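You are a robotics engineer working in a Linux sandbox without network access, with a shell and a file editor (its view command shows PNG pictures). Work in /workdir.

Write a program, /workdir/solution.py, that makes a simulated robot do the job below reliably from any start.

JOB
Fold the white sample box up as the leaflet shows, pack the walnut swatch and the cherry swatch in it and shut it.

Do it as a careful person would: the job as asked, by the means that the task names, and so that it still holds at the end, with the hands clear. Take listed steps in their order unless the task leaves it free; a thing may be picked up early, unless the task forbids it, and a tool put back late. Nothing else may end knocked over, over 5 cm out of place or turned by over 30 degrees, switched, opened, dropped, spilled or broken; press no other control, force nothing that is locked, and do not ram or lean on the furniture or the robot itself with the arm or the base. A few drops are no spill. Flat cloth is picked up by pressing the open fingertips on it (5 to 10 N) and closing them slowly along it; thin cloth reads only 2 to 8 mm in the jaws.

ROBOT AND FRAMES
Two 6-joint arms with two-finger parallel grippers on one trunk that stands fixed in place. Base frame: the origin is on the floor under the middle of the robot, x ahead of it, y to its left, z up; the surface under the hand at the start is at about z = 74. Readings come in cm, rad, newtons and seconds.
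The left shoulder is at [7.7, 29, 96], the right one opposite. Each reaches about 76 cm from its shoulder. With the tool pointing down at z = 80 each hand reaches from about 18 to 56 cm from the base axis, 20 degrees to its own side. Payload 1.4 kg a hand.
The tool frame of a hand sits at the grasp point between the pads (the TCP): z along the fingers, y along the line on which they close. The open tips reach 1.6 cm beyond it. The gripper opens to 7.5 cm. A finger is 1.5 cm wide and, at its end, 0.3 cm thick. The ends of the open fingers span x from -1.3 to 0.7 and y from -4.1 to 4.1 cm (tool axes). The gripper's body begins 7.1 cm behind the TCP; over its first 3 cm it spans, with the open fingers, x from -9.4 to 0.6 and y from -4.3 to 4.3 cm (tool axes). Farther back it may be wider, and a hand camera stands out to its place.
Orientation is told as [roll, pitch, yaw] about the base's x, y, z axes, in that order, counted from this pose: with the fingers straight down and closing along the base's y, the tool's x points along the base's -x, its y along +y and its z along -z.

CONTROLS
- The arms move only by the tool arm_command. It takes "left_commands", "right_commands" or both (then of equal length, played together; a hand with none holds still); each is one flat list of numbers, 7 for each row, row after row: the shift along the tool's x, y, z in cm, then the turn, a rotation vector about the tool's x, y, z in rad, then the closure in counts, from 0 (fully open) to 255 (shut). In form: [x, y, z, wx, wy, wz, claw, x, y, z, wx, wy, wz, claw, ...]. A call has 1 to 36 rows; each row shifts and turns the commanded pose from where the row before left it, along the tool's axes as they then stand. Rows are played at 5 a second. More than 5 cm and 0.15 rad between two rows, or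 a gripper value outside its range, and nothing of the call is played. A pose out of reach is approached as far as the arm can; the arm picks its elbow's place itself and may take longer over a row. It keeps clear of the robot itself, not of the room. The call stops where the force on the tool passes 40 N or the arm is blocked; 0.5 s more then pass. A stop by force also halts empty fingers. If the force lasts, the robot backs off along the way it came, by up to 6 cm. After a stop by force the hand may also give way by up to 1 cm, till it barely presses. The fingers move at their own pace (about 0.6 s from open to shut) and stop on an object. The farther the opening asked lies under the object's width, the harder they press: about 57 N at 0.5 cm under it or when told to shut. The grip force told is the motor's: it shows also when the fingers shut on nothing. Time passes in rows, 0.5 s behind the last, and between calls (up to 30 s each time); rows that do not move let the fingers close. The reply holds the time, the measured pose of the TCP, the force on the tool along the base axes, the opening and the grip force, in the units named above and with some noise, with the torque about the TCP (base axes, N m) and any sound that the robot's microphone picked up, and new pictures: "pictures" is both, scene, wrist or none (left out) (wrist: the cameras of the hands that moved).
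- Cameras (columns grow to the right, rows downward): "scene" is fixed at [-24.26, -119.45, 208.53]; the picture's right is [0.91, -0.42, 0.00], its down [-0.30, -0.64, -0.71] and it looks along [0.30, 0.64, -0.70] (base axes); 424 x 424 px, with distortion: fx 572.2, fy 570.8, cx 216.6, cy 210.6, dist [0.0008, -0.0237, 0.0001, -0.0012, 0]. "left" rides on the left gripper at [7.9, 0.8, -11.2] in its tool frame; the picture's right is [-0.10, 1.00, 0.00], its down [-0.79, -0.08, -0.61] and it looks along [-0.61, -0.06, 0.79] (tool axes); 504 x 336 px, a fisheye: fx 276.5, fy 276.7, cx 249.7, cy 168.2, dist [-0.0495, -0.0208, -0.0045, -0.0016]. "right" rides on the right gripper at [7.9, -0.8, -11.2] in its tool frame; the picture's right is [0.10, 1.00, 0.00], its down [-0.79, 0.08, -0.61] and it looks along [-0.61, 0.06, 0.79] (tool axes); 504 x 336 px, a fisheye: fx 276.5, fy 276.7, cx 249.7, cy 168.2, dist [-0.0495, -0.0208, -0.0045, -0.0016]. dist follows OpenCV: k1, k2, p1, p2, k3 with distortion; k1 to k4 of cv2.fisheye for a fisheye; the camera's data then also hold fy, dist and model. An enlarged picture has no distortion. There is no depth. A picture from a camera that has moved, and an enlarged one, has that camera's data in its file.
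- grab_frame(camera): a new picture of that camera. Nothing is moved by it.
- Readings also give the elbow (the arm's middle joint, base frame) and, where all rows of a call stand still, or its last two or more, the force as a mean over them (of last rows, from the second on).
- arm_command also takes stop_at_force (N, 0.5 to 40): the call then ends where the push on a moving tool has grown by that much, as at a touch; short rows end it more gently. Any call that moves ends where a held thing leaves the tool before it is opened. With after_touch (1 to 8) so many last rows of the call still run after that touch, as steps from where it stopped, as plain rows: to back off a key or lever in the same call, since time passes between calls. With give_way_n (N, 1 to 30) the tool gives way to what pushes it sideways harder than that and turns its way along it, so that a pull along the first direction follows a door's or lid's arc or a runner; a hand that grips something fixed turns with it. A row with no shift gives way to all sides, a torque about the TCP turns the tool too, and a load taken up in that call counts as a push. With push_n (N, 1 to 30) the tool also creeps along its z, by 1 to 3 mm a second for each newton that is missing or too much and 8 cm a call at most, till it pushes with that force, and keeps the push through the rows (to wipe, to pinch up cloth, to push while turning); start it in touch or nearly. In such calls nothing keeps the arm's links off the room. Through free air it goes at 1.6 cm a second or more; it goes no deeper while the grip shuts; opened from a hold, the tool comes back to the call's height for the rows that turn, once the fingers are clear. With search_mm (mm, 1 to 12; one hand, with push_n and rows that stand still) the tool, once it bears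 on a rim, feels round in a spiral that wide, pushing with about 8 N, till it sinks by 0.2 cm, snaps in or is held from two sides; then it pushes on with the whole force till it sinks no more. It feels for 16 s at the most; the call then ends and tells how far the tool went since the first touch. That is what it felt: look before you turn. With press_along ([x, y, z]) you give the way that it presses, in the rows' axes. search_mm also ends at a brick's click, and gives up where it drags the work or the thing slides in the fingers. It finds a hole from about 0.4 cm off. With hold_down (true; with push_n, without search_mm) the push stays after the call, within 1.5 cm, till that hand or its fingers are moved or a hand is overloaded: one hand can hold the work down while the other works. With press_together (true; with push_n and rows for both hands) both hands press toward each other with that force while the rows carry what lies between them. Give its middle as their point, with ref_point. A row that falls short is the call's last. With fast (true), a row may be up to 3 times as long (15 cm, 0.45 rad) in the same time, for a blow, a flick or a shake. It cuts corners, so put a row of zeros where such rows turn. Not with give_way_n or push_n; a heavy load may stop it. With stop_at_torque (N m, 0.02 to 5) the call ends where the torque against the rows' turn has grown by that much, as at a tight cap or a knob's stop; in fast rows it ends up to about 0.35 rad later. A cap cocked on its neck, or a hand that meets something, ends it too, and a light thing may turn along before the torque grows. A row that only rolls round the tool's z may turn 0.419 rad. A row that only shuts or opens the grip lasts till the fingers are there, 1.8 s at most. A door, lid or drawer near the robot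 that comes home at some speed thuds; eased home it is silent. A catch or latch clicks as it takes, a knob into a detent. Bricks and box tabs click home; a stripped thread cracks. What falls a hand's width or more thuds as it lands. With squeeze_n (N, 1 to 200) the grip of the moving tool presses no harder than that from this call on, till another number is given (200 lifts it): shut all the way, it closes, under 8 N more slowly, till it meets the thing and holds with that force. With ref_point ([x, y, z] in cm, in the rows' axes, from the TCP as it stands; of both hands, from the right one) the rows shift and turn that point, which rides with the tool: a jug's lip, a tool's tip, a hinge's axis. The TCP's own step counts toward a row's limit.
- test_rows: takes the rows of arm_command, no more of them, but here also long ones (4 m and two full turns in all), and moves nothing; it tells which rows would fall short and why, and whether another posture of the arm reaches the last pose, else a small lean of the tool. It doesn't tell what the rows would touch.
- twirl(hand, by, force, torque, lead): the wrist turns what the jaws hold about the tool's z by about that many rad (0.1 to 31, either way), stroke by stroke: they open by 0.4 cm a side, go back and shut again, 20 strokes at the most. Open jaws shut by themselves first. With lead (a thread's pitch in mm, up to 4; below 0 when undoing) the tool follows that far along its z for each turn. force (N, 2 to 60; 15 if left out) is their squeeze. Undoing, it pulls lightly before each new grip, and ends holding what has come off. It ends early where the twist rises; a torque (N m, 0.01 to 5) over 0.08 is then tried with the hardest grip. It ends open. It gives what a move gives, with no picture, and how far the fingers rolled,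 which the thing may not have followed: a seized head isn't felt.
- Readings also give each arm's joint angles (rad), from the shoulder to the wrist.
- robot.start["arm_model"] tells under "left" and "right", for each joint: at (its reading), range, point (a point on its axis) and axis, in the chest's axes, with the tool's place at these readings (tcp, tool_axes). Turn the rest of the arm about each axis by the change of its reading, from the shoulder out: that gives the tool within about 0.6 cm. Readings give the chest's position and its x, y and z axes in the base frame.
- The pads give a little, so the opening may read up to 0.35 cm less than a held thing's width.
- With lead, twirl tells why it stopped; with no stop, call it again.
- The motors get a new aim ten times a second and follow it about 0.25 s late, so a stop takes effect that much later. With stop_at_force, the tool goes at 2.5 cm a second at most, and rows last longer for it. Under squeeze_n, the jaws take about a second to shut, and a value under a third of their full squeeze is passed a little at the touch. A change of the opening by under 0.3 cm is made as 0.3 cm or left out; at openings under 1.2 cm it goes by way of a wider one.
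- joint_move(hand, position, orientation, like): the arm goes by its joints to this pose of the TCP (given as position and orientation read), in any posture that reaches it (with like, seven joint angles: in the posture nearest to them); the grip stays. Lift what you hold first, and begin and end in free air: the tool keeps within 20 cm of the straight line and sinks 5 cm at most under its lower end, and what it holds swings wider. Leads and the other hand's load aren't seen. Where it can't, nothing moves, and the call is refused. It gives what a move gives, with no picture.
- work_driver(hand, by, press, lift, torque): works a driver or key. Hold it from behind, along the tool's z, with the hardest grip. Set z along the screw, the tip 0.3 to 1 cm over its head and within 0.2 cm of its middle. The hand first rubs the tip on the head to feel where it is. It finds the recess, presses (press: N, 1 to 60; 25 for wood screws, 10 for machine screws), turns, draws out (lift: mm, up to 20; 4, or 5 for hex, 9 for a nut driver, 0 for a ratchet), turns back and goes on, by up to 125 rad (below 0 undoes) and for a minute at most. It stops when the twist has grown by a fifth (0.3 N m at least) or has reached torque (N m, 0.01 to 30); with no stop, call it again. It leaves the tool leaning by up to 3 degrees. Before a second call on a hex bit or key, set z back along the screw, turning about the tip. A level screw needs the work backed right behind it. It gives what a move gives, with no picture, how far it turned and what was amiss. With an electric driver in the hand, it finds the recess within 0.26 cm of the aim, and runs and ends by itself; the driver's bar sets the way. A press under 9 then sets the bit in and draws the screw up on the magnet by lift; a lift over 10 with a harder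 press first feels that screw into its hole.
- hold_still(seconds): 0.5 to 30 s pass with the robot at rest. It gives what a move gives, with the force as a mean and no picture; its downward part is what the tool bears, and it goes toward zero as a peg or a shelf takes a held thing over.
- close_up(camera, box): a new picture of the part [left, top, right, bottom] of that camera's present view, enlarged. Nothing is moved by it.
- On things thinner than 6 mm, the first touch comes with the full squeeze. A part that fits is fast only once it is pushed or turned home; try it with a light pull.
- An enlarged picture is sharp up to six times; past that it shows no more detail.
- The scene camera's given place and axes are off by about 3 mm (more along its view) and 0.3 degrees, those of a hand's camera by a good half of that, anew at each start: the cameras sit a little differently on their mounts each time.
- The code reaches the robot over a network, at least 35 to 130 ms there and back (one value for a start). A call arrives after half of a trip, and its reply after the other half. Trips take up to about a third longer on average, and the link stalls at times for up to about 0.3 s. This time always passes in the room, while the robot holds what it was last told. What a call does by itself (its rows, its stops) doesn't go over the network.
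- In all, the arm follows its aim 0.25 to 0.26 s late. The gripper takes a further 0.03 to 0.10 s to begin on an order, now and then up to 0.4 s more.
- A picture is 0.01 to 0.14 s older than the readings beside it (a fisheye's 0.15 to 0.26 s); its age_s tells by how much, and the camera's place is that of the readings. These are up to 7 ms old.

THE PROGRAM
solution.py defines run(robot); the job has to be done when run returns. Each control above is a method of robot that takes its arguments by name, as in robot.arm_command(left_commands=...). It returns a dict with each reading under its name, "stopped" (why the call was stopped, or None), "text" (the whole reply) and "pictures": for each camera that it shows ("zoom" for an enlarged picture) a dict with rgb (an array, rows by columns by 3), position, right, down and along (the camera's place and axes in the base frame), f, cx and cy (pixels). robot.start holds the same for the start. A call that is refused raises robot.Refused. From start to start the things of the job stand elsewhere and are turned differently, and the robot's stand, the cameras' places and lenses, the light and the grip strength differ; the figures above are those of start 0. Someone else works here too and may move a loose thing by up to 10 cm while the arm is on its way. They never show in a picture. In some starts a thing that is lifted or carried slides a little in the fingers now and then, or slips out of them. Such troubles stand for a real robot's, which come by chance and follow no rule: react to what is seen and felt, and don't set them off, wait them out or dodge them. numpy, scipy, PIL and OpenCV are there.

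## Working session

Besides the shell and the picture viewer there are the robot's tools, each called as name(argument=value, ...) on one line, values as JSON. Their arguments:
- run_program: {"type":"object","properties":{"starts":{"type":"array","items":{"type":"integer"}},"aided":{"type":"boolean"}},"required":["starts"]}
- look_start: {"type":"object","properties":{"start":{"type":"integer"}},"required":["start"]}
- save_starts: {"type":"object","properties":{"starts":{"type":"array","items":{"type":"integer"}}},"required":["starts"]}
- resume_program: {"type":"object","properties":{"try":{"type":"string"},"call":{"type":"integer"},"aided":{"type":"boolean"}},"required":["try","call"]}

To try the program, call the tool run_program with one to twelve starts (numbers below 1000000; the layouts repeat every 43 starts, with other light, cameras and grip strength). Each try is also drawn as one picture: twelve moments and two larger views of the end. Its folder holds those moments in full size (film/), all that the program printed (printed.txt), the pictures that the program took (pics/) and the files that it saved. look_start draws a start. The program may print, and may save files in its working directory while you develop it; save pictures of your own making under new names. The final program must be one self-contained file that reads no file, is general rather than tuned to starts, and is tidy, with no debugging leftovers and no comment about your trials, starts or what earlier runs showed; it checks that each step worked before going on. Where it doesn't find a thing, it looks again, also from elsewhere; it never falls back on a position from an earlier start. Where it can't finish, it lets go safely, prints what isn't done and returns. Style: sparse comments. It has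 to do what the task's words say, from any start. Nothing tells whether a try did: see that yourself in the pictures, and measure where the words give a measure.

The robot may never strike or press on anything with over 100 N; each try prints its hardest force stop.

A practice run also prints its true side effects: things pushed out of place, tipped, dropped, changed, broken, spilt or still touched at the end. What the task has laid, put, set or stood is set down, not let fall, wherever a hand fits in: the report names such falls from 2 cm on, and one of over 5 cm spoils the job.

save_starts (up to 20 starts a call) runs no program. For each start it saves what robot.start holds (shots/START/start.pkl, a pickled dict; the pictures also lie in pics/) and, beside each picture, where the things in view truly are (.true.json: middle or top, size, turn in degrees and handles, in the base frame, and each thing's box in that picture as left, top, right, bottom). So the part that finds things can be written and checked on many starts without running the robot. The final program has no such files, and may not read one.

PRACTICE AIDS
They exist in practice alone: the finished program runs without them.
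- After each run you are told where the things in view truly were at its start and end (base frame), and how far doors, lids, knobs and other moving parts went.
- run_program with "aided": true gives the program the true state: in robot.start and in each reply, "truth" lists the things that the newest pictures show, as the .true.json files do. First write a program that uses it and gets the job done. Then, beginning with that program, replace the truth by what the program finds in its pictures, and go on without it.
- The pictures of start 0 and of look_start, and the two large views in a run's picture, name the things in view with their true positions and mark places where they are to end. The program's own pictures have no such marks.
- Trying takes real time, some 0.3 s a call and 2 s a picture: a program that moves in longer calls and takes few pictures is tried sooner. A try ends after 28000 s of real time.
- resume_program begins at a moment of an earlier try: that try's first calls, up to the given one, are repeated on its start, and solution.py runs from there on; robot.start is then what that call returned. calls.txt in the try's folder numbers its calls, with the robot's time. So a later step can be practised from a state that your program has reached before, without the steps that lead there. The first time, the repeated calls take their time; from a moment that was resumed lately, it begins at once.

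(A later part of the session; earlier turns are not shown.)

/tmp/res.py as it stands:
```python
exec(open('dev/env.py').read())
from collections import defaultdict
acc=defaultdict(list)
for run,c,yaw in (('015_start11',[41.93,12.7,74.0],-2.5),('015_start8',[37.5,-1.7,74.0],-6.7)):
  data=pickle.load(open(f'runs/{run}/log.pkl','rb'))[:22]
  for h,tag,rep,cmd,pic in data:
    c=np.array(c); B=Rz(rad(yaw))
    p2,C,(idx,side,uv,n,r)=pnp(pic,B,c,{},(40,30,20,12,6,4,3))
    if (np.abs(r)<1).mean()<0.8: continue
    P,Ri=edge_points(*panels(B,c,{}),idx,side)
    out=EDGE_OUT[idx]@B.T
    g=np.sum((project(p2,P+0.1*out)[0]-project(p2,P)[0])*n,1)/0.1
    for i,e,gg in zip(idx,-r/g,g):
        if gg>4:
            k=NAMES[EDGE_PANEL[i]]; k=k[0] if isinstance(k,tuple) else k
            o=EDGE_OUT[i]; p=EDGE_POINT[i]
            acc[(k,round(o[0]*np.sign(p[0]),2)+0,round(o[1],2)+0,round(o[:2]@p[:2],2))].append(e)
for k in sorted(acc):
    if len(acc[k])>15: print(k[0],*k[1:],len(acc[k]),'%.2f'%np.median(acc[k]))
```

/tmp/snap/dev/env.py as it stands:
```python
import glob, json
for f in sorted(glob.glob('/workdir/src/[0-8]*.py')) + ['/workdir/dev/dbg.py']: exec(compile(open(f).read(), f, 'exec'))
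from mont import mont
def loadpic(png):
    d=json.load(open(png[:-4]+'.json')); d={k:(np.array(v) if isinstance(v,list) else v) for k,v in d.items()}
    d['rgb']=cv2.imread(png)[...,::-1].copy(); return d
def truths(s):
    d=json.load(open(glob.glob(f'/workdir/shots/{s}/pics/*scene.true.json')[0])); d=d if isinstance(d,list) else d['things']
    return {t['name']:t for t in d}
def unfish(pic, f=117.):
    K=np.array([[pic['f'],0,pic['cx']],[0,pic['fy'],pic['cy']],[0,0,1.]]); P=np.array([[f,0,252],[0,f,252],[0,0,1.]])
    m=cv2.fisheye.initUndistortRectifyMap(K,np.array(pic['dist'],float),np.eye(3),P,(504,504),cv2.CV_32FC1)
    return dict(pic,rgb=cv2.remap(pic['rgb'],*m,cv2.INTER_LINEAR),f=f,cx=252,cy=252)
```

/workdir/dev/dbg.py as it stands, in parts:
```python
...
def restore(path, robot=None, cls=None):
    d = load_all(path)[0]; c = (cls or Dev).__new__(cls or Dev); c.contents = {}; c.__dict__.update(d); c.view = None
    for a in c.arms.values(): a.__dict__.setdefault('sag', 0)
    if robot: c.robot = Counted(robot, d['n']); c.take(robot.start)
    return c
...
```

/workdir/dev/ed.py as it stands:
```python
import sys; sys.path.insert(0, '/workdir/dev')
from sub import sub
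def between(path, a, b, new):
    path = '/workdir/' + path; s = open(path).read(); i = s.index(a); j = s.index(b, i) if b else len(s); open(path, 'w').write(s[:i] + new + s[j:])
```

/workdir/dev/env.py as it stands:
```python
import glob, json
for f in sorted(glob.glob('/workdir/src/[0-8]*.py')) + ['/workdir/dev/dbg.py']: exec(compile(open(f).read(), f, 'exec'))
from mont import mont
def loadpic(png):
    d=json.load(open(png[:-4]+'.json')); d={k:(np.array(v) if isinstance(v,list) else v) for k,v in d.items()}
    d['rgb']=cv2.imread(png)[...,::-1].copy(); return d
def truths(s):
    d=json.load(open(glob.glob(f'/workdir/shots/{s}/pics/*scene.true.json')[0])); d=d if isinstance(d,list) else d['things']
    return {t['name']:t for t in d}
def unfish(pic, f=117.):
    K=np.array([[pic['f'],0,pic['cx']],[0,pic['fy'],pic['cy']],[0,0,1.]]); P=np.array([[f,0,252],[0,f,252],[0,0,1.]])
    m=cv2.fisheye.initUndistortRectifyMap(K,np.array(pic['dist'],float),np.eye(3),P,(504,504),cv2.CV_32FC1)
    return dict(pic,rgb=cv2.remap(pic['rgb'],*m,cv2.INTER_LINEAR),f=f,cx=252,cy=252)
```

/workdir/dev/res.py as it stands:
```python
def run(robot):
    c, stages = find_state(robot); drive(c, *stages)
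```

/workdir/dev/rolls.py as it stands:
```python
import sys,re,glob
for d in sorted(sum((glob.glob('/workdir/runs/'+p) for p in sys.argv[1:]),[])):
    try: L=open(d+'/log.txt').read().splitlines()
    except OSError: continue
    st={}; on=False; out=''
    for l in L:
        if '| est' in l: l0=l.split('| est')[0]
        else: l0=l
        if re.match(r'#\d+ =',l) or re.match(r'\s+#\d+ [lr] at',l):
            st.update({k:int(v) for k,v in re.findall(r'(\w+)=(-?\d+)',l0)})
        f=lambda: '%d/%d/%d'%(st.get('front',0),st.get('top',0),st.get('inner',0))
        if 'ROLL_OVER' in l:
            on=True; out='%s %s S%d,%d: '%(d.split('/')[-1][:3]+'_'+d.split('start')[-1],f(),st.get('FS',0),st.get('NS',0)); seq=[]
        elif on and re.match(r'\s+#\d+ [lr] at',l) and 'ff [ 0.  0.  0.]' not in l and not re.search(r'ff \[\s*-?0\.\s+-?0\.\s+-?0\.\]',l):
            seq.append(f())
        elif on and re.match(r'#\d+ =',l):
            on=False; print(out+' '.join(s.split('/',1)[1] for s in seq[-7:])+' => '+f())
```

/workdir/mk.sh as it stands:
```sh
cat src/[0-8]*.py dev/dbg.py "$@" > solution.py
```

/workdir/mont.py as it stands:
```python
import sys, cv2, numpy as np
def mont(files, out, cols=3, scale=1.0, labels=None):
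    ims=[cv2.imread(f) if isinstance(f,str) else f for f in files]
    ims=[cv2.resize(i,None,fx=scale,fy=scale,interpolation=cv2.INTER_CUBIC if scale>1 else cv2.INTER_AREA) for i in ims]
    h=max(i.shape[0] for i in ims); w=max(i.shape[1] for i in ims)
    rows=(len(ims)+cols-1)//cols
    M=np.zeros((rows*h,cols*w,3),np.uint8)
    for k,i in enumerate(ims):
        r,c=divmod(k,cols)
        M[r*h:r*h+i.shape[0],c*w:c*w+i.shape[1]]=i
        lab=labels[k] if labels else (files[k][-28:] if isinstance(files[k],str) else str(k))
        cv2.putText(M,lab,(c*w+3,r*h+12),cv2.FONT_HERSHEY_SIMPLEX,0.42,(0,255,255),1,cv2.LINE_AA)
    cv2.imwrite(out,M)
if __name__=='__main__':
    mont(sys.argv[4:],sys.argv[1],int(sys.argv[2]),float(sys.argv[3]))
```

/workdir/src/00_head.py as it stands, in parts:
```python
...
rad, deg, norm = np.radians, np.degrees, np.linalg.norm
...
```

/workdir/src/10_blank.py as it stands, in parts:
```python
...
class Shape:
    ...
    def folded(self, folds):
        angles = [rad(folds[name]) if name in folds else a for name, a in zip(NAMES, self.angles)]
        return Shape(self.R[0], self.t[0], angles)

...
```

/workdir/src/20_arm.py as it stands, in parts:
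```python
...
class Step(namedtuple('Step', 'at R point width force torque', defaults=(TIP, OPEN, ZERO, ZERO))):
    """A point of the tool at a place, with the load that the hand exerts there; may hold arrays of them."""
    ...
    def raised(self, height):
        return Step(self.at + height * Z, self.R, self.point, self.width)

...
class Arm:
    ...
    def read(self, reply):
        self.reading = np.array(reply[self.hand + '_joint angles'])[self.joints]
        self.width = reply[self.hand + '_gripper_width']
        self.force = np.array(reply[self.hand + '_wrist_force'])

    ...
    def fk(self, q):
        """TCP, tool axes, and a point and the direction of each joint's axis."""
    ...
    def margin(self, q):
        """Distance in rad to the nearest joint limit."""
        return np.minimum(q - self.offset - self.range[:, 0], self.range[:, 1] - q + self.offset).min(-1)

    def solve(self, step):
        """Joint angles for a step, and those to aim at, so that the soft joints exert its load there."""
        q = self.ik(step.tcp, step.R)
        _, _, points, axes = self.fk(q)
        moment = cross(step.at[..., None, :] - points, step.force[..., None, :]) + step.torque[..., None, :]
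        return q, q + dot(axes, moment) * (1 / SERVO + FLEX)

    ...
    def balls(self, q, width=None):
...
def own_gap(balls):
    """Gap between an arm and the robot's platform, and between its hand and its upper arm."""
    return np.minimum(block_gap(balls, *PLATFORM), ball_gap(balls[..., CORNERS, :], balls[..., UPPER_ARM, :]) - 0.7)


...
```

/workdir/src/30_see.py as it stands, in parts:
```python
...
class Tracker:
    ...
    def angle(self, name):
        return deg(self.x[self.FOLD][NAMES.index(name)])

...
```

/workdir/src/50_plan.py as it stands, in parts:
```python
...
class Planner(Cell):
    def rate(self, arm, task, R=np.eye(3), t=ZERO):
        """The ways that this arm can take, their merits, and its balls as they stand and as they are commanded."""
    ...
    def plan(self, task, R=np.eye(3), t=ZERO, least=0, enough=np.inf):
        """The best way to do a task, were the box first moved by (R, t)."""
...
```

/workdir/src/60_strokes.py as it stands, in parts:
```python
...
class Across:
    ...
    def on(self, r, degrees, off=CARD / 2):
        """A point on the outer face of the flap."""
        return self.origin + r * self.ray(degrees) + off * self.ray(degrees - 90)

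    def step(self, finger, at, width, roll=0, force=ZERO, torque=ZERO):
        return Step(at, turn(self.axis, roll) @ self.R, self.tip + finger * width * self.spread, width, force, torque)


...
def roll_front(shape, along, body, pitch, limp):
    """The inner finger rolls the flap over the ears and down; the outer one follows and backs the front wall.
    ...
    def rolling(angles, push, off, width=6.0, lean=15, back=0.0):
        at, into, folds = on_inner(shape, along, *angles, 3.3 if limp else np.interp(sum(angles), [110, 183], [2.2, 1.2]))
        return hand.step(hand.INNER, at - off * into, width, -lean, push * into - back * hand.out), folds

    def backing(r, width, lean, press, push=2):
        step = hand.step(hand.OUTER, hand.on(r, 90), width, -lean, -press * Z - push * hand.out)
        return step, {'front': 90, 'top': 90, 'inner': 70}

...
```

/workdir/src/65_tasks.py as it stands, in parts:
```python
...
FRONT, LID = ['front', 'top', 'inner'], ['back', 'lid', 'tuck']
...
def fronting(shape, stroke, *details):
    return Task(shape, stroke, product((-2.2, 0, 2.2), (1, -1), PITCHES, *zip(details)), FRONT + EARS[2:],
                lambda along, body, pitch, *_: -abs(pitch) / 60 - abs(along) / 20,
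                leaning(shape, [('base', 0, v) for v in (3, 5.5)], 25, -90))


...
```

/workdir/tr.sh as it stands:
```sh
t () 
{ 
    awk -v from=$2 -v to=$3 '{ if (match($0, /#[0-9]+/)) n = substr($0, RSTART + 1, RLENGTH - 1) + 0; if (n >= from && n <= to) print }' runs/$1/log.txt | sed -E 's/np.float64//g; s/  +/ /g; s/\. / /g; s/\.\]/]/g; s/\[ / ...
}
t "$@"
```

```bash
cd /workdir && ls runs/080_start44/st | tr '\n' ' '; cat > dev/q9.py <<'EOF'
import sys
exec(open('dev/env.py').read())
for n in sys.argv[1:]:
    c = restore(n)
    print(n, np.round(c.box.pose,1), [round(c.box.angle(k)) for k in FRONT])
    shape = c.box.shape()
    for folds in ({}, dict(zip(FRONT,(15,14,26))), dict(zip(FRONT,(52,56,26)))):
        task = fronting(shape.folded(folds), roll_front, True)
        print(np.round(task.room,2))
        for arm in c.arms.values():
            good, merit, _ = c.rate(arm, task)
            print(arm.hand, [(task.options[g][:3], round(m,2)) for g,m in zip(good,merit) if m>0])
        p = c.plan(task); print(p.merit, p.option, p.help)
EOF
export OMP_NUM_THREADS=1 OPENBLAS_NUM_THREADS=1; python3 - runs/080_start44/st/486.pkl < dev/q9.py
```

```text
486.pkl 515.pkl 549.pkl 568.pkl 598.pkl 607.pkl 641.pkl 661.pkl 691.pkl 727.pkl 746.pkl 774.pkl runs/080_start44/st/486.pkl [40.6 10.3  1.3] [13, 13, 25]
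[-2.82 -0.61  0.97  2.59  1.03 -2.82  0.42  2.77  2.59  1.92 -2.82  0.42  2.44  2.59  1.69 -2.82  0.42  2.44  2.59  1.7  -2.82  0.42  2.77  2.59  1.92 -2.82 -0.61  0.98
  2.59  1.03]
left []
right []
-1 None None
[-2.43 -0.61  0.97  2.59  1.03 -2.43  0.42  2.77  2.59  1.92 -2.43  0.42  2.44  2.59  1.69 -2.43  0.42  2.44  2.59  1.7  -2.43  0.42  2.77  2.59  1.92 -2.43 -0.61  0.98
  2.59  1.03]
left []
right []
-1 None None
[-0.53 -0.61  0.97  2.59  1.03 -1.03  0.42  2.77  2.59  1.92 -0.53  0.42  2.44  2.59  1.69 -0.53  0.42  2.44  2.59  1.7  -1.04  0.42  2.77  2.59  1.92 -0.53 -0.61  0.98
  2.59  1.03]
left []
right []
-1 None None
```

```bash
cd /workdir && sed -n 60,176p src/20_arm.py; cat > dev/q10.py <<'EOF'
import sys
exec(open('dev/env.py').read())
c = restore(sys.argv[1])
shape = c.box.shape()
arm=c.arms['right']
for opt in [(0,-1,p,True) for p in (-14,0,14,28)]+[(0,1,p,True) for p in (0,14,28)]:
    st=[s for s,_ in roll_front(shape,*opt)]
    steps=Step(*(np.array([s[i] for s in st],float) for i in range(6)))
    q,aim=arm.solve(steps)
    print(opt,'margin',np.round(arm.margin(q),2),np.round(arm.margin(aim),2))
    (p, R), (to, To) = arm.fk(q)[:2], arm.fk(aim)[:2]
    twist = np.arccos(np.minimum((np.sum(R * To, (1, 2)) - 1) / 2, 1))
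    print('  strain',np.round(norm(to-p,axis=1)/11.5,2),np.round(twist/0.35,2))
    print('  q',np.round(q[7],2), 'own', np.round(own_gap(arm.balls(q,steps.width)),1))
print(arm.range if hasattr(arm,'range') else '')
EOF
export OMP_NUM_THREADS=1 OPENBLAS_NUM_THREADS=1; python3 - runs/080_start44/st/486.pkl < dev/q10.py
```

```text
def read_pose(reply, hand):
    R = Rotation.from_euler('xyz', reply[hand + '_orientation']).as_matrix() @ down()
    return np.array(reply[hand + '_position'], float), R


class Arm:
    """Kinematics and state of one arm. Joint angles are true ones: the reading plus self.offset."""

    def __init__(self, start, hand):
        model = start['arm_model'][hand]
        chest, origin = np.array(start['chest axes'], float).T, np.array(start['chest position'], float)
        self.hand = hand
        self.side = 1 if hand == 'left' else -1
        self.joints = [i for i, a in enumerate(model['axis']) if norm(a) > 0.5]
        self.home, self.range = np.array(model['at'])[self.joints], np.array(model['range'])[self.joints]
        self.point = np.array(model['point'])[self.joints] @ chest.T + origin
        self.axis = unit(np.array(model['axis'])[self.joints] @ chest.T)
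        self.K = np.array([skew(a) for a in self.axis])
        self.tcp = chest @ model['tcp'] + origin
        self.tool = Rotation.from_matrix(chest @ np.array(model['tool_axes']).T).as_matrix()
        p, R, points, _ = self.fk(np.array([0, 0, 0, 0, np.pi / 2, 0]))
        self.links = np.diff(np.vstack([points[:4], p + R @ WRIST]) @ [1j, 0, 1])
        self.range[2, 0] = 0.3 - np.angle(self.links[2] / self.links[1])
        self.offset, self.sag, self.load = np.zeros(6), 0, np.zeros((0, 4))
        self.claw, self.holding, self.adrift = 0, None, False
        self.read(start)
        self.aim, self.aim_pose = self.reading, read_pose(start, hand)

    def read(self, reply):
        self.reading = np.array(reply[self.hand + '_joint angles'])[self.joints]
        self.width = reply[self.hand + '_gripper_width']
        self.force = np.array(reply[self.hand + '_wrist_force'])

    @property
    def q(self):
        return self.reading + self.offset - (self.aim - self.reading) * SERVO * FLEX

    def fk(self, q):
        """TCP, tool axes, and a point and the direction of each joint's axis."""
        d = (q - self.home)[..., None, None]
        steps = np.eye(3) + np.sin(d) * self.K + (1 - np.cos(d)) * (self.K @ self.K)
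        R, t = np.eye(3), np.zeros(3)
        points, axes = np.empty(q.shape + (3,)), np.empty(q.shape + (3,))
        for i in range(6):
            points[..., i, :], axes[..., i, :] = R @ self.point[i] + t, R @ self.axis[i]
            R = R @ steps[..., i, :, :]
            t = points[..., i, :] - R @ self.point[i]
        return R @ self.tcp + t, R @ self.tool, points, axes

    def where(self, point=TIP):
        p, R = self.fk(self.q)[:2]
        return p + R @ point

    def ik(self, p, R):
        """Joint angles for a pose, elbow up; a pose out of reach gives a straight elbow."""
        shoulder, upper, lower, last = self.links
        wrist = p + R @ WRIST - self.point[0]
        radial = unit(wrist * [1, 1, 0])
        lateral = cross(Z, radial)
        axis = unit(cross(R[..., 2], lateral))
        pitch = (np.arctan2(dot(axis, radial), axis[..., 2]) + np.pi / 2) % (2 * np.pi)
        span = wrist[..., 2] + 1j * dot(wrist, radial) - shoulder - last * np.exp(1j * pitch)
        cosine = (abs(span) ** 2 - abs(upper) ** 2 - abs(lower) ** 2) / (2 * abs(upper * lower))
        elbow = np.arccos(np.clip(cosine, -1, 1)) - np.angle(lower / upper)
        lift = np.angle(span / (upper + lower * np.exp(1j * elbow)))
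        return np.stack([-self.side * np.arctan2(wrist[..., 1], wrist[..., 0]), lift, elbow, pitch - lift - elbow,
                         np.arccos(np.clip(-self.side * dot(R[..., 2], lateral), -1, 1)),
                         self.side * np.arctan2(-dot(R[..., 1], axis), -dot(R[..., 0], axis))], -1)

    def margin(self, q):
        """Distance in rad to the nearest joint limit."""
        return np.minimum(q - self.offset - self.range[:, 0], self.range[:, 1] - q + self.offset).min(-1)

    def solve(self, step):
        """Joint angles for a step, and those to aim at, so that the soft joints exert its load there."""
        q = self.ik(step.tcp, step.R)
        _, _, points, axes = self.fk(q)
        moment = cross(step.at[..., None, :] - points, step.force[..., None, :]) + step.torque[..., None, :]
        return q, q + dot(axes, moment) * (1 / SERVO + FLEX)

    def path(self, steps, extra=0):
        """Aims and openings for steps, with allowances for the arm's sag and its joints' friction."""
        q, aims = zip(*map(self.solve, steps))
        aims = FRICTION * np.tanh(np.diff([self.q, *q], axis=0) / rad(0.3)) + self.sag + extra + aims
        return [(aim, step.width) for aim, step in zip(aims, steps)]

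    def balls(self, q, width=None):
        p, R, points, axes = self.fk(q)
        shoulder, elbow, wrist, fifth = (points[..., i, :] for i in (1, 2, 3, 4))
        knee, wide = elbow - 5.8 * cross(axes[..., 2, :], unit(wrist - elbow)), 3.6 * axes[..., 2, :]
        motor = fifth + 3.1 * self.side * axes[..., 4, :]
        forearm = [wrist + f * (knee + side * wide - wrist) for f in np.linspace(0.2, 1, 5) for side in (1, -1)]
        links = np.stack([*np.linspace(wrist, motor, 3), *forearm, *np.linspace(elbow, shoulder, 6)], -2)
        load = self.load[:, :3] @ np.swapaxes(R, -1, -2) + p[..., None, :]
        return np.concatenate([hand_at(p, R, self.width if width is None else width),
                               with_radii(links, LINKS), with_radii(load, self.load[:, 3])], -2)


def ball_gap(A, B):
    """Least gap between the balls A (..., n, 4) and the balls B (..., m, 4)."""
    a, b = A[..., :3], B[..., :3]
    squares = dot(a, a)[..., None] + dot(b, b)[..., None, :] - 2 * a @ np.swapaxes(b, -1, -2)
    return ((np.sqrt(np.abs(squares)) - B[..., None, :, 3]).min(-1) - A[..., 3]).min(-1)


def own_gap(balls):
    """Gap between an arm and the robot's platform, and between its hand and its upper arm."""
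    return np.minimum(block_gap(balls, *PLATFORM), ball_gap(balls[..., CORNERS, :], balls[..., UPPER_ARM, :]) - 0.7)


def block_gap(balls, middle, half, R=np.eye(3)):
    outside = np.abs((balls[..., :3] - middle) @ R) - half
    return (norm(np.maximum(outside, 0), axis=-1) + np.minimum(outside.max(-1), 0) - balls[..., 3]).min(-1)


(0, -1, -14, True) margin [ 0.54  0.62  0.61  0.61  0.61  0.61  0.62  0.62  0.62  0.62  0.62  0.46 -0.3  -0.3  -0.3  -0.3  -0.3  -0.3  -0.3 ] [ 0.54  0.62  0.59  0.59  0.6   0.62  0.61  0.68  0.77  0.78  0.79  0.47 -0.29 -0.28 -0.28 -0.31 -0.3  -0.3  -0.3 ]
  strain [0.   0.   0.07 0.07 0.05 0.06 0.09 0.25 0.57 0.84 1.02 0.16 0.24 0.29 0.39 0.11 0.   0.   0.  ] [0.   0.   0.08 0.07 0.05 0.05 0.1  0.2  0.5  0.78 0.96 0.11 0.18 0.07 0.07 0.13 0.   0.   0.  ]
  q [0.44 1.05 1.28 0.69 0.68 0.36] own [5.5 5.5 5.5 5.5 5.5 5.5 5.5 5.5 5.5 5.5 5.5 5.5 5.5 5.5 5.4 5.4 5.5 5.5 5.5]
(0, -1, 0, True) margin [0.65 0.67 0.68 0.69 0.7  0.71 0.74 0.74 0.74 0.74 0.74 0.91 0.51 0.3  0.21 0.21 0.3  0.3  0.16] [0.65 0.67 0.66 0.67 0.69 0.72 0.73 0.79 0.89 0.97 1.02 0.91 0.52 0.32 0.24 0.2  0.3  0.3  0.16]
  strain [0.   0.   0.07 0.07 0.05 0.06 0.09 0.25 0.59 0.88 1.08 0.13 0.2  0.26 0.36 0.13 0.   0.   0.  ] [0.   0.   0.08 0.07 0.05 0.03 0.08 0.2  0.55 0.86 1.06 0.06 0.15 0.03 0.03 0.15 0.   0.   0.  ]
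  q [0.45 0.84 1.69 0.15 0.8  0.61] own [5.5 5.5 5.5 5.5 5.5 5.5 5.5 5.5 5.5 5.5 5.5 5.5 5.5 5.5 5.5 5.5 5.5 5.5 5.5]
(0, -1, 14, True) margin [0.72 0.78 0.81 0.83 0.85 0.87 0.91 0.91 0.91 0.91 0.91 1.22 0.88 0.73 0.67 0.67 0.73 0.73 0.62] [0.72 0.78 0.79 0.81 0.84 0.88 0.9  0.95 1.02 1.01 1.   1.21 0.88 0.75 0.7  0.66 0.73 0.73 0.62]
  strain [0.   0.   0.08 0.07 0.06 0.07 0.1  0.29 0.69 1.03 1.26 0.15 0.2  0.28 0.37 0.14 0.   0.   0.  ] [0.   0.   0.09 0.08 0.05 0.05 0.09 0.27 0.68 1.04 1.29 0.11 0.16 0.15 0.2  0.17 0.   0.   0.  ]
  q [ 0.47  0.72  1.99 -0.28  0.97  0.8 ] own [5.5 5.5 5.5 5.5 5.5 5.5 5.5 5.5 5.5 5.5 5.5 5.5 5.5 5.5 5.5 5.5 5.5 5.5 5.5]
(0, -1, 28, True) margin [0.66 0.7  0.72 0.73 0.75 0.78 0.83 0.83 0.83 0.83 0.83 1.04 1.17 1.05 1.   1.   1.05 1.05 0.96] [0.66 0.7  0.72 0.73 0.75 0.77 0.83 0.81 0.79 0.77 0.76 1.03 1.18 1.07 1.03 0.99 1.05 1.05 0.96]
  strain [0.   0.   0.08 0.08 0.07 0.09 0.13 0.38 0.86 1.27 1.54 0.2  0.22 0.35 0.47 0.16 0.   0.   0.  ] [0.   0.   0.1  0.1  0.08 0.09 0.13 0.38 0.89 1.34 1.64 0.19 0.22 0.29 0.39 0.18 0.   0.   0.  ]
  q [ 0.54  0.66  2.23 -0.66  1.21  0.93] own [5.5 5.5 5.5 5.5 5.5 5.5 5.5 5.5 5.5 5.5 5.5 5.5 5.5 5.5 5.5 5.5 5.5 5.5 5.5]
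(0, 1, 0, True) margin [-0.85 -0.66 -0.57 -0.53 -0.48 -0.43 -0.35 -0.35 -0.35 -0.35 -0.35 -0.37 -0.31 -0.28 -0.27 -0.27 -0.29 -0.29 -0.29] [-0.85 -0.66 -0.58 -0.54 -0.49 -0.43 -0.36 -0.34 -0.31 -0.29 -0.27 -0.37 -0.33 -0.29 -0.28 -0.28 -0.29 -0.29 -0.29]
  strain [0.   0.   0.09 0.09 0.07 0.08 0.13 0.35 0.83 1.24 1.5  0.18 0.23 0.32 0.43 0.15 0.   0.   0.  ] [0.   0.   0.13 0.12 0.08 0.07 0.14 0.37 0.92 1.41 1.73 0.17 0.23 0.26 0.34 0.17 0.   0.   0.  ]
  q [ 0.55  0.63  2.15 -0.18  0.85 -2.4 ] own [5.5 5.5 5.5 5.5 5.5 5.5 5.5 5.5 5.5 5.5 5.5 5.5 5.5 5.5 5.5 5.5 5.5 5.5 5.5]
(0, 1, 14, True) margin [-0.97 -1.   -0.92 -0.87 -0.81 -0.75 -0.65 -0.65 -0.65 -0.65 -0.65 -0.55 -0.42 -0.37 -0.35 -0.35 -0.36 -0.36 -0.36] [-0.97 -1.   -0.92 -0.88 -0.82 -0.75 -0.66 -0.64 -0.61 -0.58 -0.57 -0.56 -0.44 -0.38 -0.36 -0.36 -0.36 -0.36 -0.36]
  strain [0.   0.   0.09 0.08 0.06 0.06 0.11 0.27 0.67 1.01 1.24 0.14 0.22 0.27 0.36 0.14 0.   0.   0.  ] [0.   0.   0.11 0.11 0.07 0.04 0.12 0.26 0.74 1.15 1.42 0.11 0.22 0.14 0.18 0.17 0.   0.   0.  ]
  q [ 0.49  0.73  1.86  0.37  0.69 -2.7 ] own [5.5 5.5 5.5 5.5 5.5 5.5 5.5 5.5 5.5 5.5 5.5 5.5 5.5 5.5 5.5 5.5 5.5 5.5 5.5]
(0, 1, 28, True) margin [-0.69 -0.83 -0.9  -0.94 -0.99 -1.04 -1.03 -1.03 -1.03 -1.03 -1.03 -0.77 -0.55 -0.48 -0.45 -0.45 -0.47 -0.47 -0.47] [-0.69 -0.83 -0.89 -0.93 -0.98 -1.04 -1.04 -1.02 -0.99 -0.97 -0.95 -0.78 -0.58 -0.5  -0.47 -0.47 -0.47 -0.47 -0.47]
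  strain [0.   0.   0.08 0.08 0.06 0.06 0.11 0.23 0.56 0.84 1.03 0.15 0.24 0.29 0.38 0.13 0.   0.   0.  ] [0.   0.   0.09 0.09 0.07 0.04 0.13 0.17 0.53 0.84 1.05 0.13 0.24 0.11 0.11 0.16 0.   0.   0.  ]
  q [ 0.45  0.97  1.4   1.03  0.63 -3.08] own [5.5 5.5 5.5 5.5 5.5 5.5 5.5 5.5 5.5 5.5 5.5 5.5 5.5 5.5 5.5 5.5 5.5 5.5 5.5]
[[-2.58  3.02]
 [-1.54  2.06]
 [ 0.54  3.05]
 [-1.54  1.54]
 [ 0.03  3.11]
 [-2.06  2.06]]
```

```bash
cd /workdir && python3 - <<'EOF'
exec(open('/workdir/dev/ed.py').read())
between('src/60_strokes.py', '    if limp:\n        steps = [rolling(first + [f', '    shut = hand.step(0, hand.on(0.75', '''    if limp:
        touch, folds = rolling(first, 0, 0, 2.0, 45)
        steps = [(touch._replace(at=touch.at + far * hand.out + high * Z), folds) for far, high in ((6, 3), (1.6, 0.5))]
        steps += [rolling(first + [f * (90 - first[0]), 6 + 10 * f, 4 + 8 * f], 1.5 + 2 * f, 0.1, 2.0, 45) for f in (0.1, 0.3, 0.5, 0.7)]
        steps += [backing(*way, 4) for way in ((4.1, 2.0, 45, 2), (3.4, 2.0, 45, 7), (3.2, 1.6, 35, 12), (2.7, 1.6, 24, 15),
                                                (2.0, 1.6, 13, 16), (1.1, 1.6, 5, 14), (0.3, 1.6, 0, 10))]
        steps += [backing(0.3, 1.6, 0, 2)]
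    else:
        steps = [rolling(first, 0, 1.6), rolling((70, *first[1:] + [5, 3]), 1.5, 0.3), rolling((88, 48, 22), 3, 0.2),
                 rolling((94, 60, 29), 5, 0.1, 5.5), rolling((93, 74, 33), 5.5, 0, 4.6, 15, 2),
                 rolling((93, 86, 37), 6, 0, 4.2, 12, 5), rolling((93, 90, 50), 6, 0, 3.6, 8, 7)]
        steps = [(steps[0][0].raised(3), steps[0][1]), *steps]
        steps += [backing(1.4, 3.5, 3, 9), backing(0.2, 3.3, 0, 12), backing(0.3, 3.3, 0, 0)]
''')
EOF
export OMP_NUM_THREADS=1 OPENBLAS_NUM_THREADS=1; python3 - runs/080_start44/st/486.pkl < dev/q9.py | grep -v "^\[\|^  "; sh mk.sh dev/res.py
```

```text
runs/080_start44/st/486.pkl [40.6 10.3  1.3] [13, 13, 25]
left []
right [((-2.2, -1, 0), np.float64(1.5)), ((-2.2, -1, 14), np.float64(1.5)), ((-2.2, -1, 28), np.float64(0.52)), ((0, -1, 0), np.float64(1.34)), ((0, -1, 14), np.float64(1.5)), ((0, -1, 28), np.float64(1.5)), ((2.2, -1, 14), np.float64(1.5)), ((2.2, -1, 28), np.float64(1.03))]
1.092068468647443 (0, -1, 0, True) (('base', 0, 5.5), 25, 0.0, 270, 35, -90)
left []
right [((-2.2, -1, 0), np.float64(1.5)), ((-2.2, -1, 14), np.float64(1.5)), ((-2.2, -1, 28), np.float64(0.52)), ((0, -1, 0), np.float64(1.34)), ((0, -1, 14), np.float64(1.5)), ((0, -1, 28), np.float64(1.5)), ((2.2, -1, 14), np.float64(1.5)), ((2.2, -1, 28), np.float64(1.03))]
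1.092068468647443 (0, -1, 0, True) (('base', 0, 5.5), 25, 0.0, 270, 35, -90)
left []
right [((-2.2, -1, 0), np.float64(1.5)), ((-2.2, -1, 14), np.float64(1.5)), ((-2.2, -1, 28), np.float64(0.52)), ((0, -1, 0), np.float64(1.34)), ((0, -1, 14), np.float64(1.5)), ((0, -1, 28), np.float64(1.5)), ((2.2, -1, 14), np.float64(1.5)), ((2.2, -1, 28), np.float64(1.03))]
1.092068468647443 (0, -1, 0, True) (('base', 0, 5.5), 25, 0.0, 270, 35, -90)
```

resume_program(try="077_start44", call=467, aided=true)

```text
start 44: the program ran to its end; ended at 1226 s after 308 calls; force stops 0; side effects: none; picture: runs/081_start44/film.png
truly, at the start (base frame, cm): white sample box middle [37.0, 28.5, 74.1], turned 27.0 degrees; walnut swatch middle [22.5, -15.4, 74.8], turned -48.0 degrees; white sample box inside top [36.9, 28.7, 74.3], turned 27.0 degrees; cherry swatch middle [24.0, 6.8, 74.8], turned 144.0 degrees; white sample box back wall middle [32.1, 37.9, 74.1], turned to -0.0 degrees (shut 90.0, open 0.0); white sample box left front ear middle [31.2, 13.5, 74.1], turned to -0.0 degrees (shut 90.0, open 0.0); white sample box left side middle [26.3, 23.0, 74.1], turned to 0.0 degrees (shut 90.0, open 0.0); white sample box left back ear middle [21.5, 32.3, 74.1], turned to 0.0 degrees (shut 90.0, open 0.0); white sample box right side middle [47.6, 34.0, 74.1], turned to 0.0 degrees (shut 90.0, open 0.0); white sample box front wall middle [41.8, 19.1, 74.1], turned to -0.0 degrees (shut 90.0, open 0.0); white sample box right back ear middle [42.8, 43.3, 74.1], turned to 0.0 degrees (shut 90.0, open 0.0); white sample box lid middle [27.5, 46.7, 74.1], turned to 0.0 degrees (shut 90.0, open 0.0); white sample box wall top middle [43.0, 16.8, 74.1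], turned to -0.0 degrees (shut 90.0, open 0.0); white sample box left lid wing middle [17.6, 42.0, 74.1], turned to 0.0 degrees (shut 90.0, open 0.0); white sample box inner wall middle [44.2, 14.4, 74.1], turned to 0.0 degrees (shut 90.0, open 0.0); white sample box right front ear middle [52.6, 24.5, 74.1], turned to -0.0 degrees (shut 90.0, open 0.0)
truly, at the end (base frame, cm): white sample box middle [41.0, 10.9, 74.2], turned 2.0 degrees; walnut swatch middle [45.8, -34.0, 74.8], turned 0.0 degrees; white sample box inside top [41.0, 11.1, 74.3], turned 2.0 degrees; cherry swatch middle [32.2, -33.9, 74.8], turned 179.0 degrees; white sample box lid flap middle [40.2, 41.0, 74.2], turned to 0.1 degrees (shut 90.0, open 0.0); white sample box left lid wing middle [29.4, 31.5, 74.2], turned to 0.2 degrees (shut 90.0, open 0.0); white sample box lid middle [40.5, 31.5, 74.1], turned to 0.0 degrees (shut 90.0, open 0.0); white sample box left back ear middle [33.8, 18.7, 76.5], turned to 88.2 degrees (shut 90.0, open 0.0); white sample box back wall middle [40.7, 21.5, 74.2], turned to -0.0 degrees (shut 90.0, open 0.0); white sample box right lid wing middle [51.5, 32.1, 74.2], turned to 0.1 degrees (shut 90.0, open 0.0); white sample box right back ear middle [47.8, 19.0, 76.5], turned to 89.5 degrees (shut 90.0, open 0.0); white sample box left side middle [31.3, 10.7, 76.5], turned to 89.3 degrees (shut 90.0, open 0.0); white sample box right side middle [50.7, 11.2, 76.5], turned to 89.3 degrees (shut 90.0, open 0.0); white sample box left front ear middle [34.5, 2.9, 76.5], turned to 89.6 degrees (shut 90.0, open 0.0); white sample box wall top middle [41.2, 3.1, 78.9], turned to 89.8 degrees (shut 90.0, open 0.0); white sample box inner wall middle [41.2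, 3.5, 76.5], turned to 89.4 degrees (shut 90.0, open 0.0)
truly, parts that move: white sample box back wall turns from 90 (shut) to 0 (open) degrees: -0 at the start, -0 to 0.4 on the way, -0 at the end; white sample box left front ear turns from 90 (shut) to 0 (open) degrees: -0 at the start, -0 to 92.2 on the way, 89.6 at the end; white sample box left side turns from 90 (shut) to 0 (open) degrees: 0 at the start, 0 to 90 on the way, 89.3 at the end; white sample box left back ear turns from 90 (shut) to 0 (open) degrees: 0 at the start, 0 to 88.6 on the way, 88.2 at the end; white sample box right side turns from 90 (shut) to 0 (open) degrees: 0 at the start, 0 to 90 on the way, 89.3 at the end; white sample box front wall turns from 90 (shut) to 0 (open) degrees: -0 at the start, -0.1 to 90.6 on the way, 89.4 at the end; white sample box right back ear turns from 90 (shut) to 0 (open) degrees: 0 at the start, 0 to 89.7 on the way, 89.5 at the end; white sample box lid turns from 90 (shut) to 0 (open) degrees: 0 at the start, -0.4 to 0.1 on the way, 0 at the end
finished
```

```bash
cd /workdir && sh lg4.sh 081_start44 0 9999 | head -50; python3 - '081*' < dev/rolls.py; bash tr.sh 081_start44 486 530 150 | head -40
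```

```text
#467 UNROLL front wall: right (0, -1, 0) 1.50
#489 = front=15 top=13 inner=26 FS=86 FFE=88 FBE=90 NS=88 NFE=89 NBE=89 (41 10 0)
#489 ROLL_OVER front wall: right (0, -1, 0, True) 1.09
 !! #507 stopped in row 1 (right hand): the held thing left the tool; the commanded pose is now the measured o
 !! #511 stopped in row 1 (right hand): the held thing left the tool; the commanded pose is now the measured o
#531 = front=51 top=35 inner=59 (41 10 0) |inner=37/59 top=58/35
#531 UNROLL front wall: right (0, -1, 0) 1.50
#553 = front=15 top=12 inner=27 (41 10 1)
#553 ROLL_OVER front wall: right (-2.2, -1, 0, True) 1.16
 #561 look r 170/134 UNSOUND
#573 TROUBLE the card does not give way front=91 top=92 inner=45 FS=90 FFE=93 (41 10 1)
#585 = front=49 top=45 FS=86 FFE=88 (41 10 1) |inner=32/42 top=60/45
#585 UNROLL front wall: right (0, -1, 14) 1.48
#607 = front=19 top=34 inner=27 (41 10 1) |inner=41/27 top=21/34
#607 ROLL_OVER front wall: right (0, -1, 14, True) 1.11
#629 TROUBLE the card does not give way front=91 top=95 inner=43 FS=90 FFE=92 (41 10 1)
#640 = front=47 top=50 FS=86 FFE=88 (41 10 1)
#640 UNROLL front wall: right (-2.2, -1, 0) 1.48
#660 = front=15 top=18 inner=22 (41 10 1)
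#660 ROLL_OVER front wall: right (2.2, -1, 14, True) 1.06
#679 TROUBLE the card does not give way front=91 top=74 inner=37 FFE=94 (41 10 1)
#691 = front=48 top=31 FFE=88 (41 10 1) |inner=19/37 top=48/31
#691 ROLL_OVER front wall: right (0, -1, 14, True) 1.17
#708 TROUBLE the card does not give way front=91 top=51 inner=48 FFE=92 (41 10 1)
#716 = front=51 top=31 inner=37 FFE=88 (41 10 1) |inner=19/37 top=47/31
#716 ROLL_OVER front wall: right (0, -1, 0, True) 0.76
 !! #731 stopped in row 2 (right hand): the held thing left the tool; the commanded pose is now the measured o
 !! #743 heard: click, click
#752 = front=90 top=79 inner=100 (41 11 1)
#752 LOCK front wall: left (0, -1, 0) 1.50
#774 = top=90 inner=89 (41 11 2)
FINISHED  (41 11 2)
END  (41 11 2)
081_44 15/13/26 S86,88: 48/62 60/81 71/86 75/96 72/100 72/100 72/100 => 51/35/59
081_44 15/12/27 S86,88: 30/48 32/46 46/46 55/46 65/46 83/46 92/46 => 49/45/42
081_44 19/34/27 S86,88: 50/44 50/42 63/42 74/42 78/42 90/42 95/43 => 47/50/42
081_44 15/18/22 S86,88: 34/39 38/42 38/37 44/37 56/37 64/37 74/37 => 48/31/37
081_44 48/31/37 S86,88: 41/45 40/46 32/37 32/37 34/37 44/42 51/48 => 51/31/37
081_44 51/31/37 S86,88: 50/54 69/66 82/72 85/79 85/80 83/82 79/87 => 90/79/100
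 #489 NARROW front [13 13 26] true [15 13 26] eye [-4 -18 27] 702/83 396/155* 627/332*
#489 = t=789 front=15 top=13 inner=26 FS=86 FFE=88 FBE=90 NS=88 NFE=89 NBE=89 (40.8, 10.0, 74.1, 0.0, 0) | est err(-0.2 0.3 1) 
#489 ROLL_OVER front wall: right (0, -1, 0, True) merit 1.09 help (('base', 0, 5.5), 25, 0.0, 270, 35, -90)
 #491 look l 215/64 err(-0.2 0.0 1) 
 #492 l at [-0.3 5.9 1.1] lag [0.3 -0.1 -0.1] F [0 -1 -3] ff [0 0 0] w0.0 inner=26 top=13 front=15 (40.8, 10.0, 0.0)
 #495 look r 207/108 err(0.0 0.1 1) 
 #496 r at [0 -15.7 2.5] lag [0 0.1 0.3] F [0 1 -1] ff [0 0 0] w2.0 (40.8, 10.0, 0.0)
 #497 r at [-0.3 -15.7 2.6] lag [0.3 0.1 0.3] F [0 0 0] ff [0 0 0] w2.0 (40.8, 10.0, 0.0)
 #498 r at [0.4 -15.6 3.2] lag [-0.4 -0.1 -0.4] F [0 0 0] ff [0 0 0] w2.0 (40.8, 10.0, 0.0)
 #499 r at [-0.1 -15.6 3.1] lag [0.1 0 -0.2] F [0 1 -1] ff [0 0 0] w2.0 (40.8, 10.0, 0.0)
 #500 r at [0.1 -13.2 3.7] lag [-0.1 -0.4 -0.5] F [0 3 -1] ff [0 2 0] w2.0 inner=38 top=23 front=22 (40.8, 10.0, 0.0)
 #501 r at [0.1 -12.2 4.6] lag [-0.1 -0.3 0 ] F [0 2 -1] ff [0 2 -0] w2.0 inner=39 top=24 front=33 (40.8, 10.0, 0.0)
 #502 r at [-0.2 -11 5.4] lag [0.2 -0.1 0.2] F [0 1 -1] ff [0 2 -1] w2.0 inner=44 top=28 front=42 (40.8, 10.0, 0.0)
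 #503 r at [-0.2 -9.5 5.8] lag [0.2 0.1 0.3] F [0 2 -1] ff [0 2 -2] w2.0 inner=49 top=32 front=51 (40.8, 10.0, 0.0)
 #504 r at [-0.1 -7.6 5.4] lag [0.1 -0.7 -1.2] F [1 4 -4] ff [0 4 -2] w2.0 inner=41 top=34 front=87 (40.8, 10.0, 0.0)
 #505 r at [0.1 -8 3.7] lag [-0.1 -0.3 -0.1] F [0 3 -8] ff [0 4 -7] w2.0 inner=62 top=48 front=86 (40.8, 10.0, 0.0)
 #506 r at [0.1 -7.8 3.6] lag [-0.1 -0.5 -0.3] F [-1 2 -13] ff [0 4 -12] w1.6 inner=81 top=60 front=89 FFE=91 (40.8, 10.0, 0.0)
 !! #507 arm_command stopped in row 1 (right hand): the held thing left the tool; the commanded pose is now the measured one
 #509 r at [0.1 -7.2 3 ] lag [-0.1 -1.1 -0.1] F [0 2 -14] ff [0 4 -15] w1.7 inner=86 top=71 FS=88 FFE=89 (40.7, 10.4, 0.0)
 #510 r at [0.2 -7.2 1.2] lag [-0.2 -1.1 0.9] F [-1 1 -11] ff [0 4 -16] w1.6 inner=96 top=75 (40.7, 10.4, 0.0)
 !! #511 arm_command stopped in row 1 (right hand): the held thing left the tool; the commanded pose is now the measured one
 #513 r at [0.1 -7.2 0.2] lag [-0.1 -1.1 1.1] F [-1 0 -7] ff [0 4 -14] w1.6 inner=100 top=72 (40.7, 10.5, 0.0)
 #514 r at [0 -7.2 0.2] lag [0 -1.1 0.3] F [0 0 -5] ff [0 4 -10] w1.6 (40.7, 10.5, 0.0)
 #515 r at [0.1 -7.5 0.3] lag [-0.1 -0.8 0.2] F [0 -2 3] ff [0 2 -2] w1.5 (40.7, 10.5, 0.0)
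 #527 NARROW front [49 61 36] true [51 35 59] eye [2 -5 29] 550/11 479/13 481/12 480/12
```

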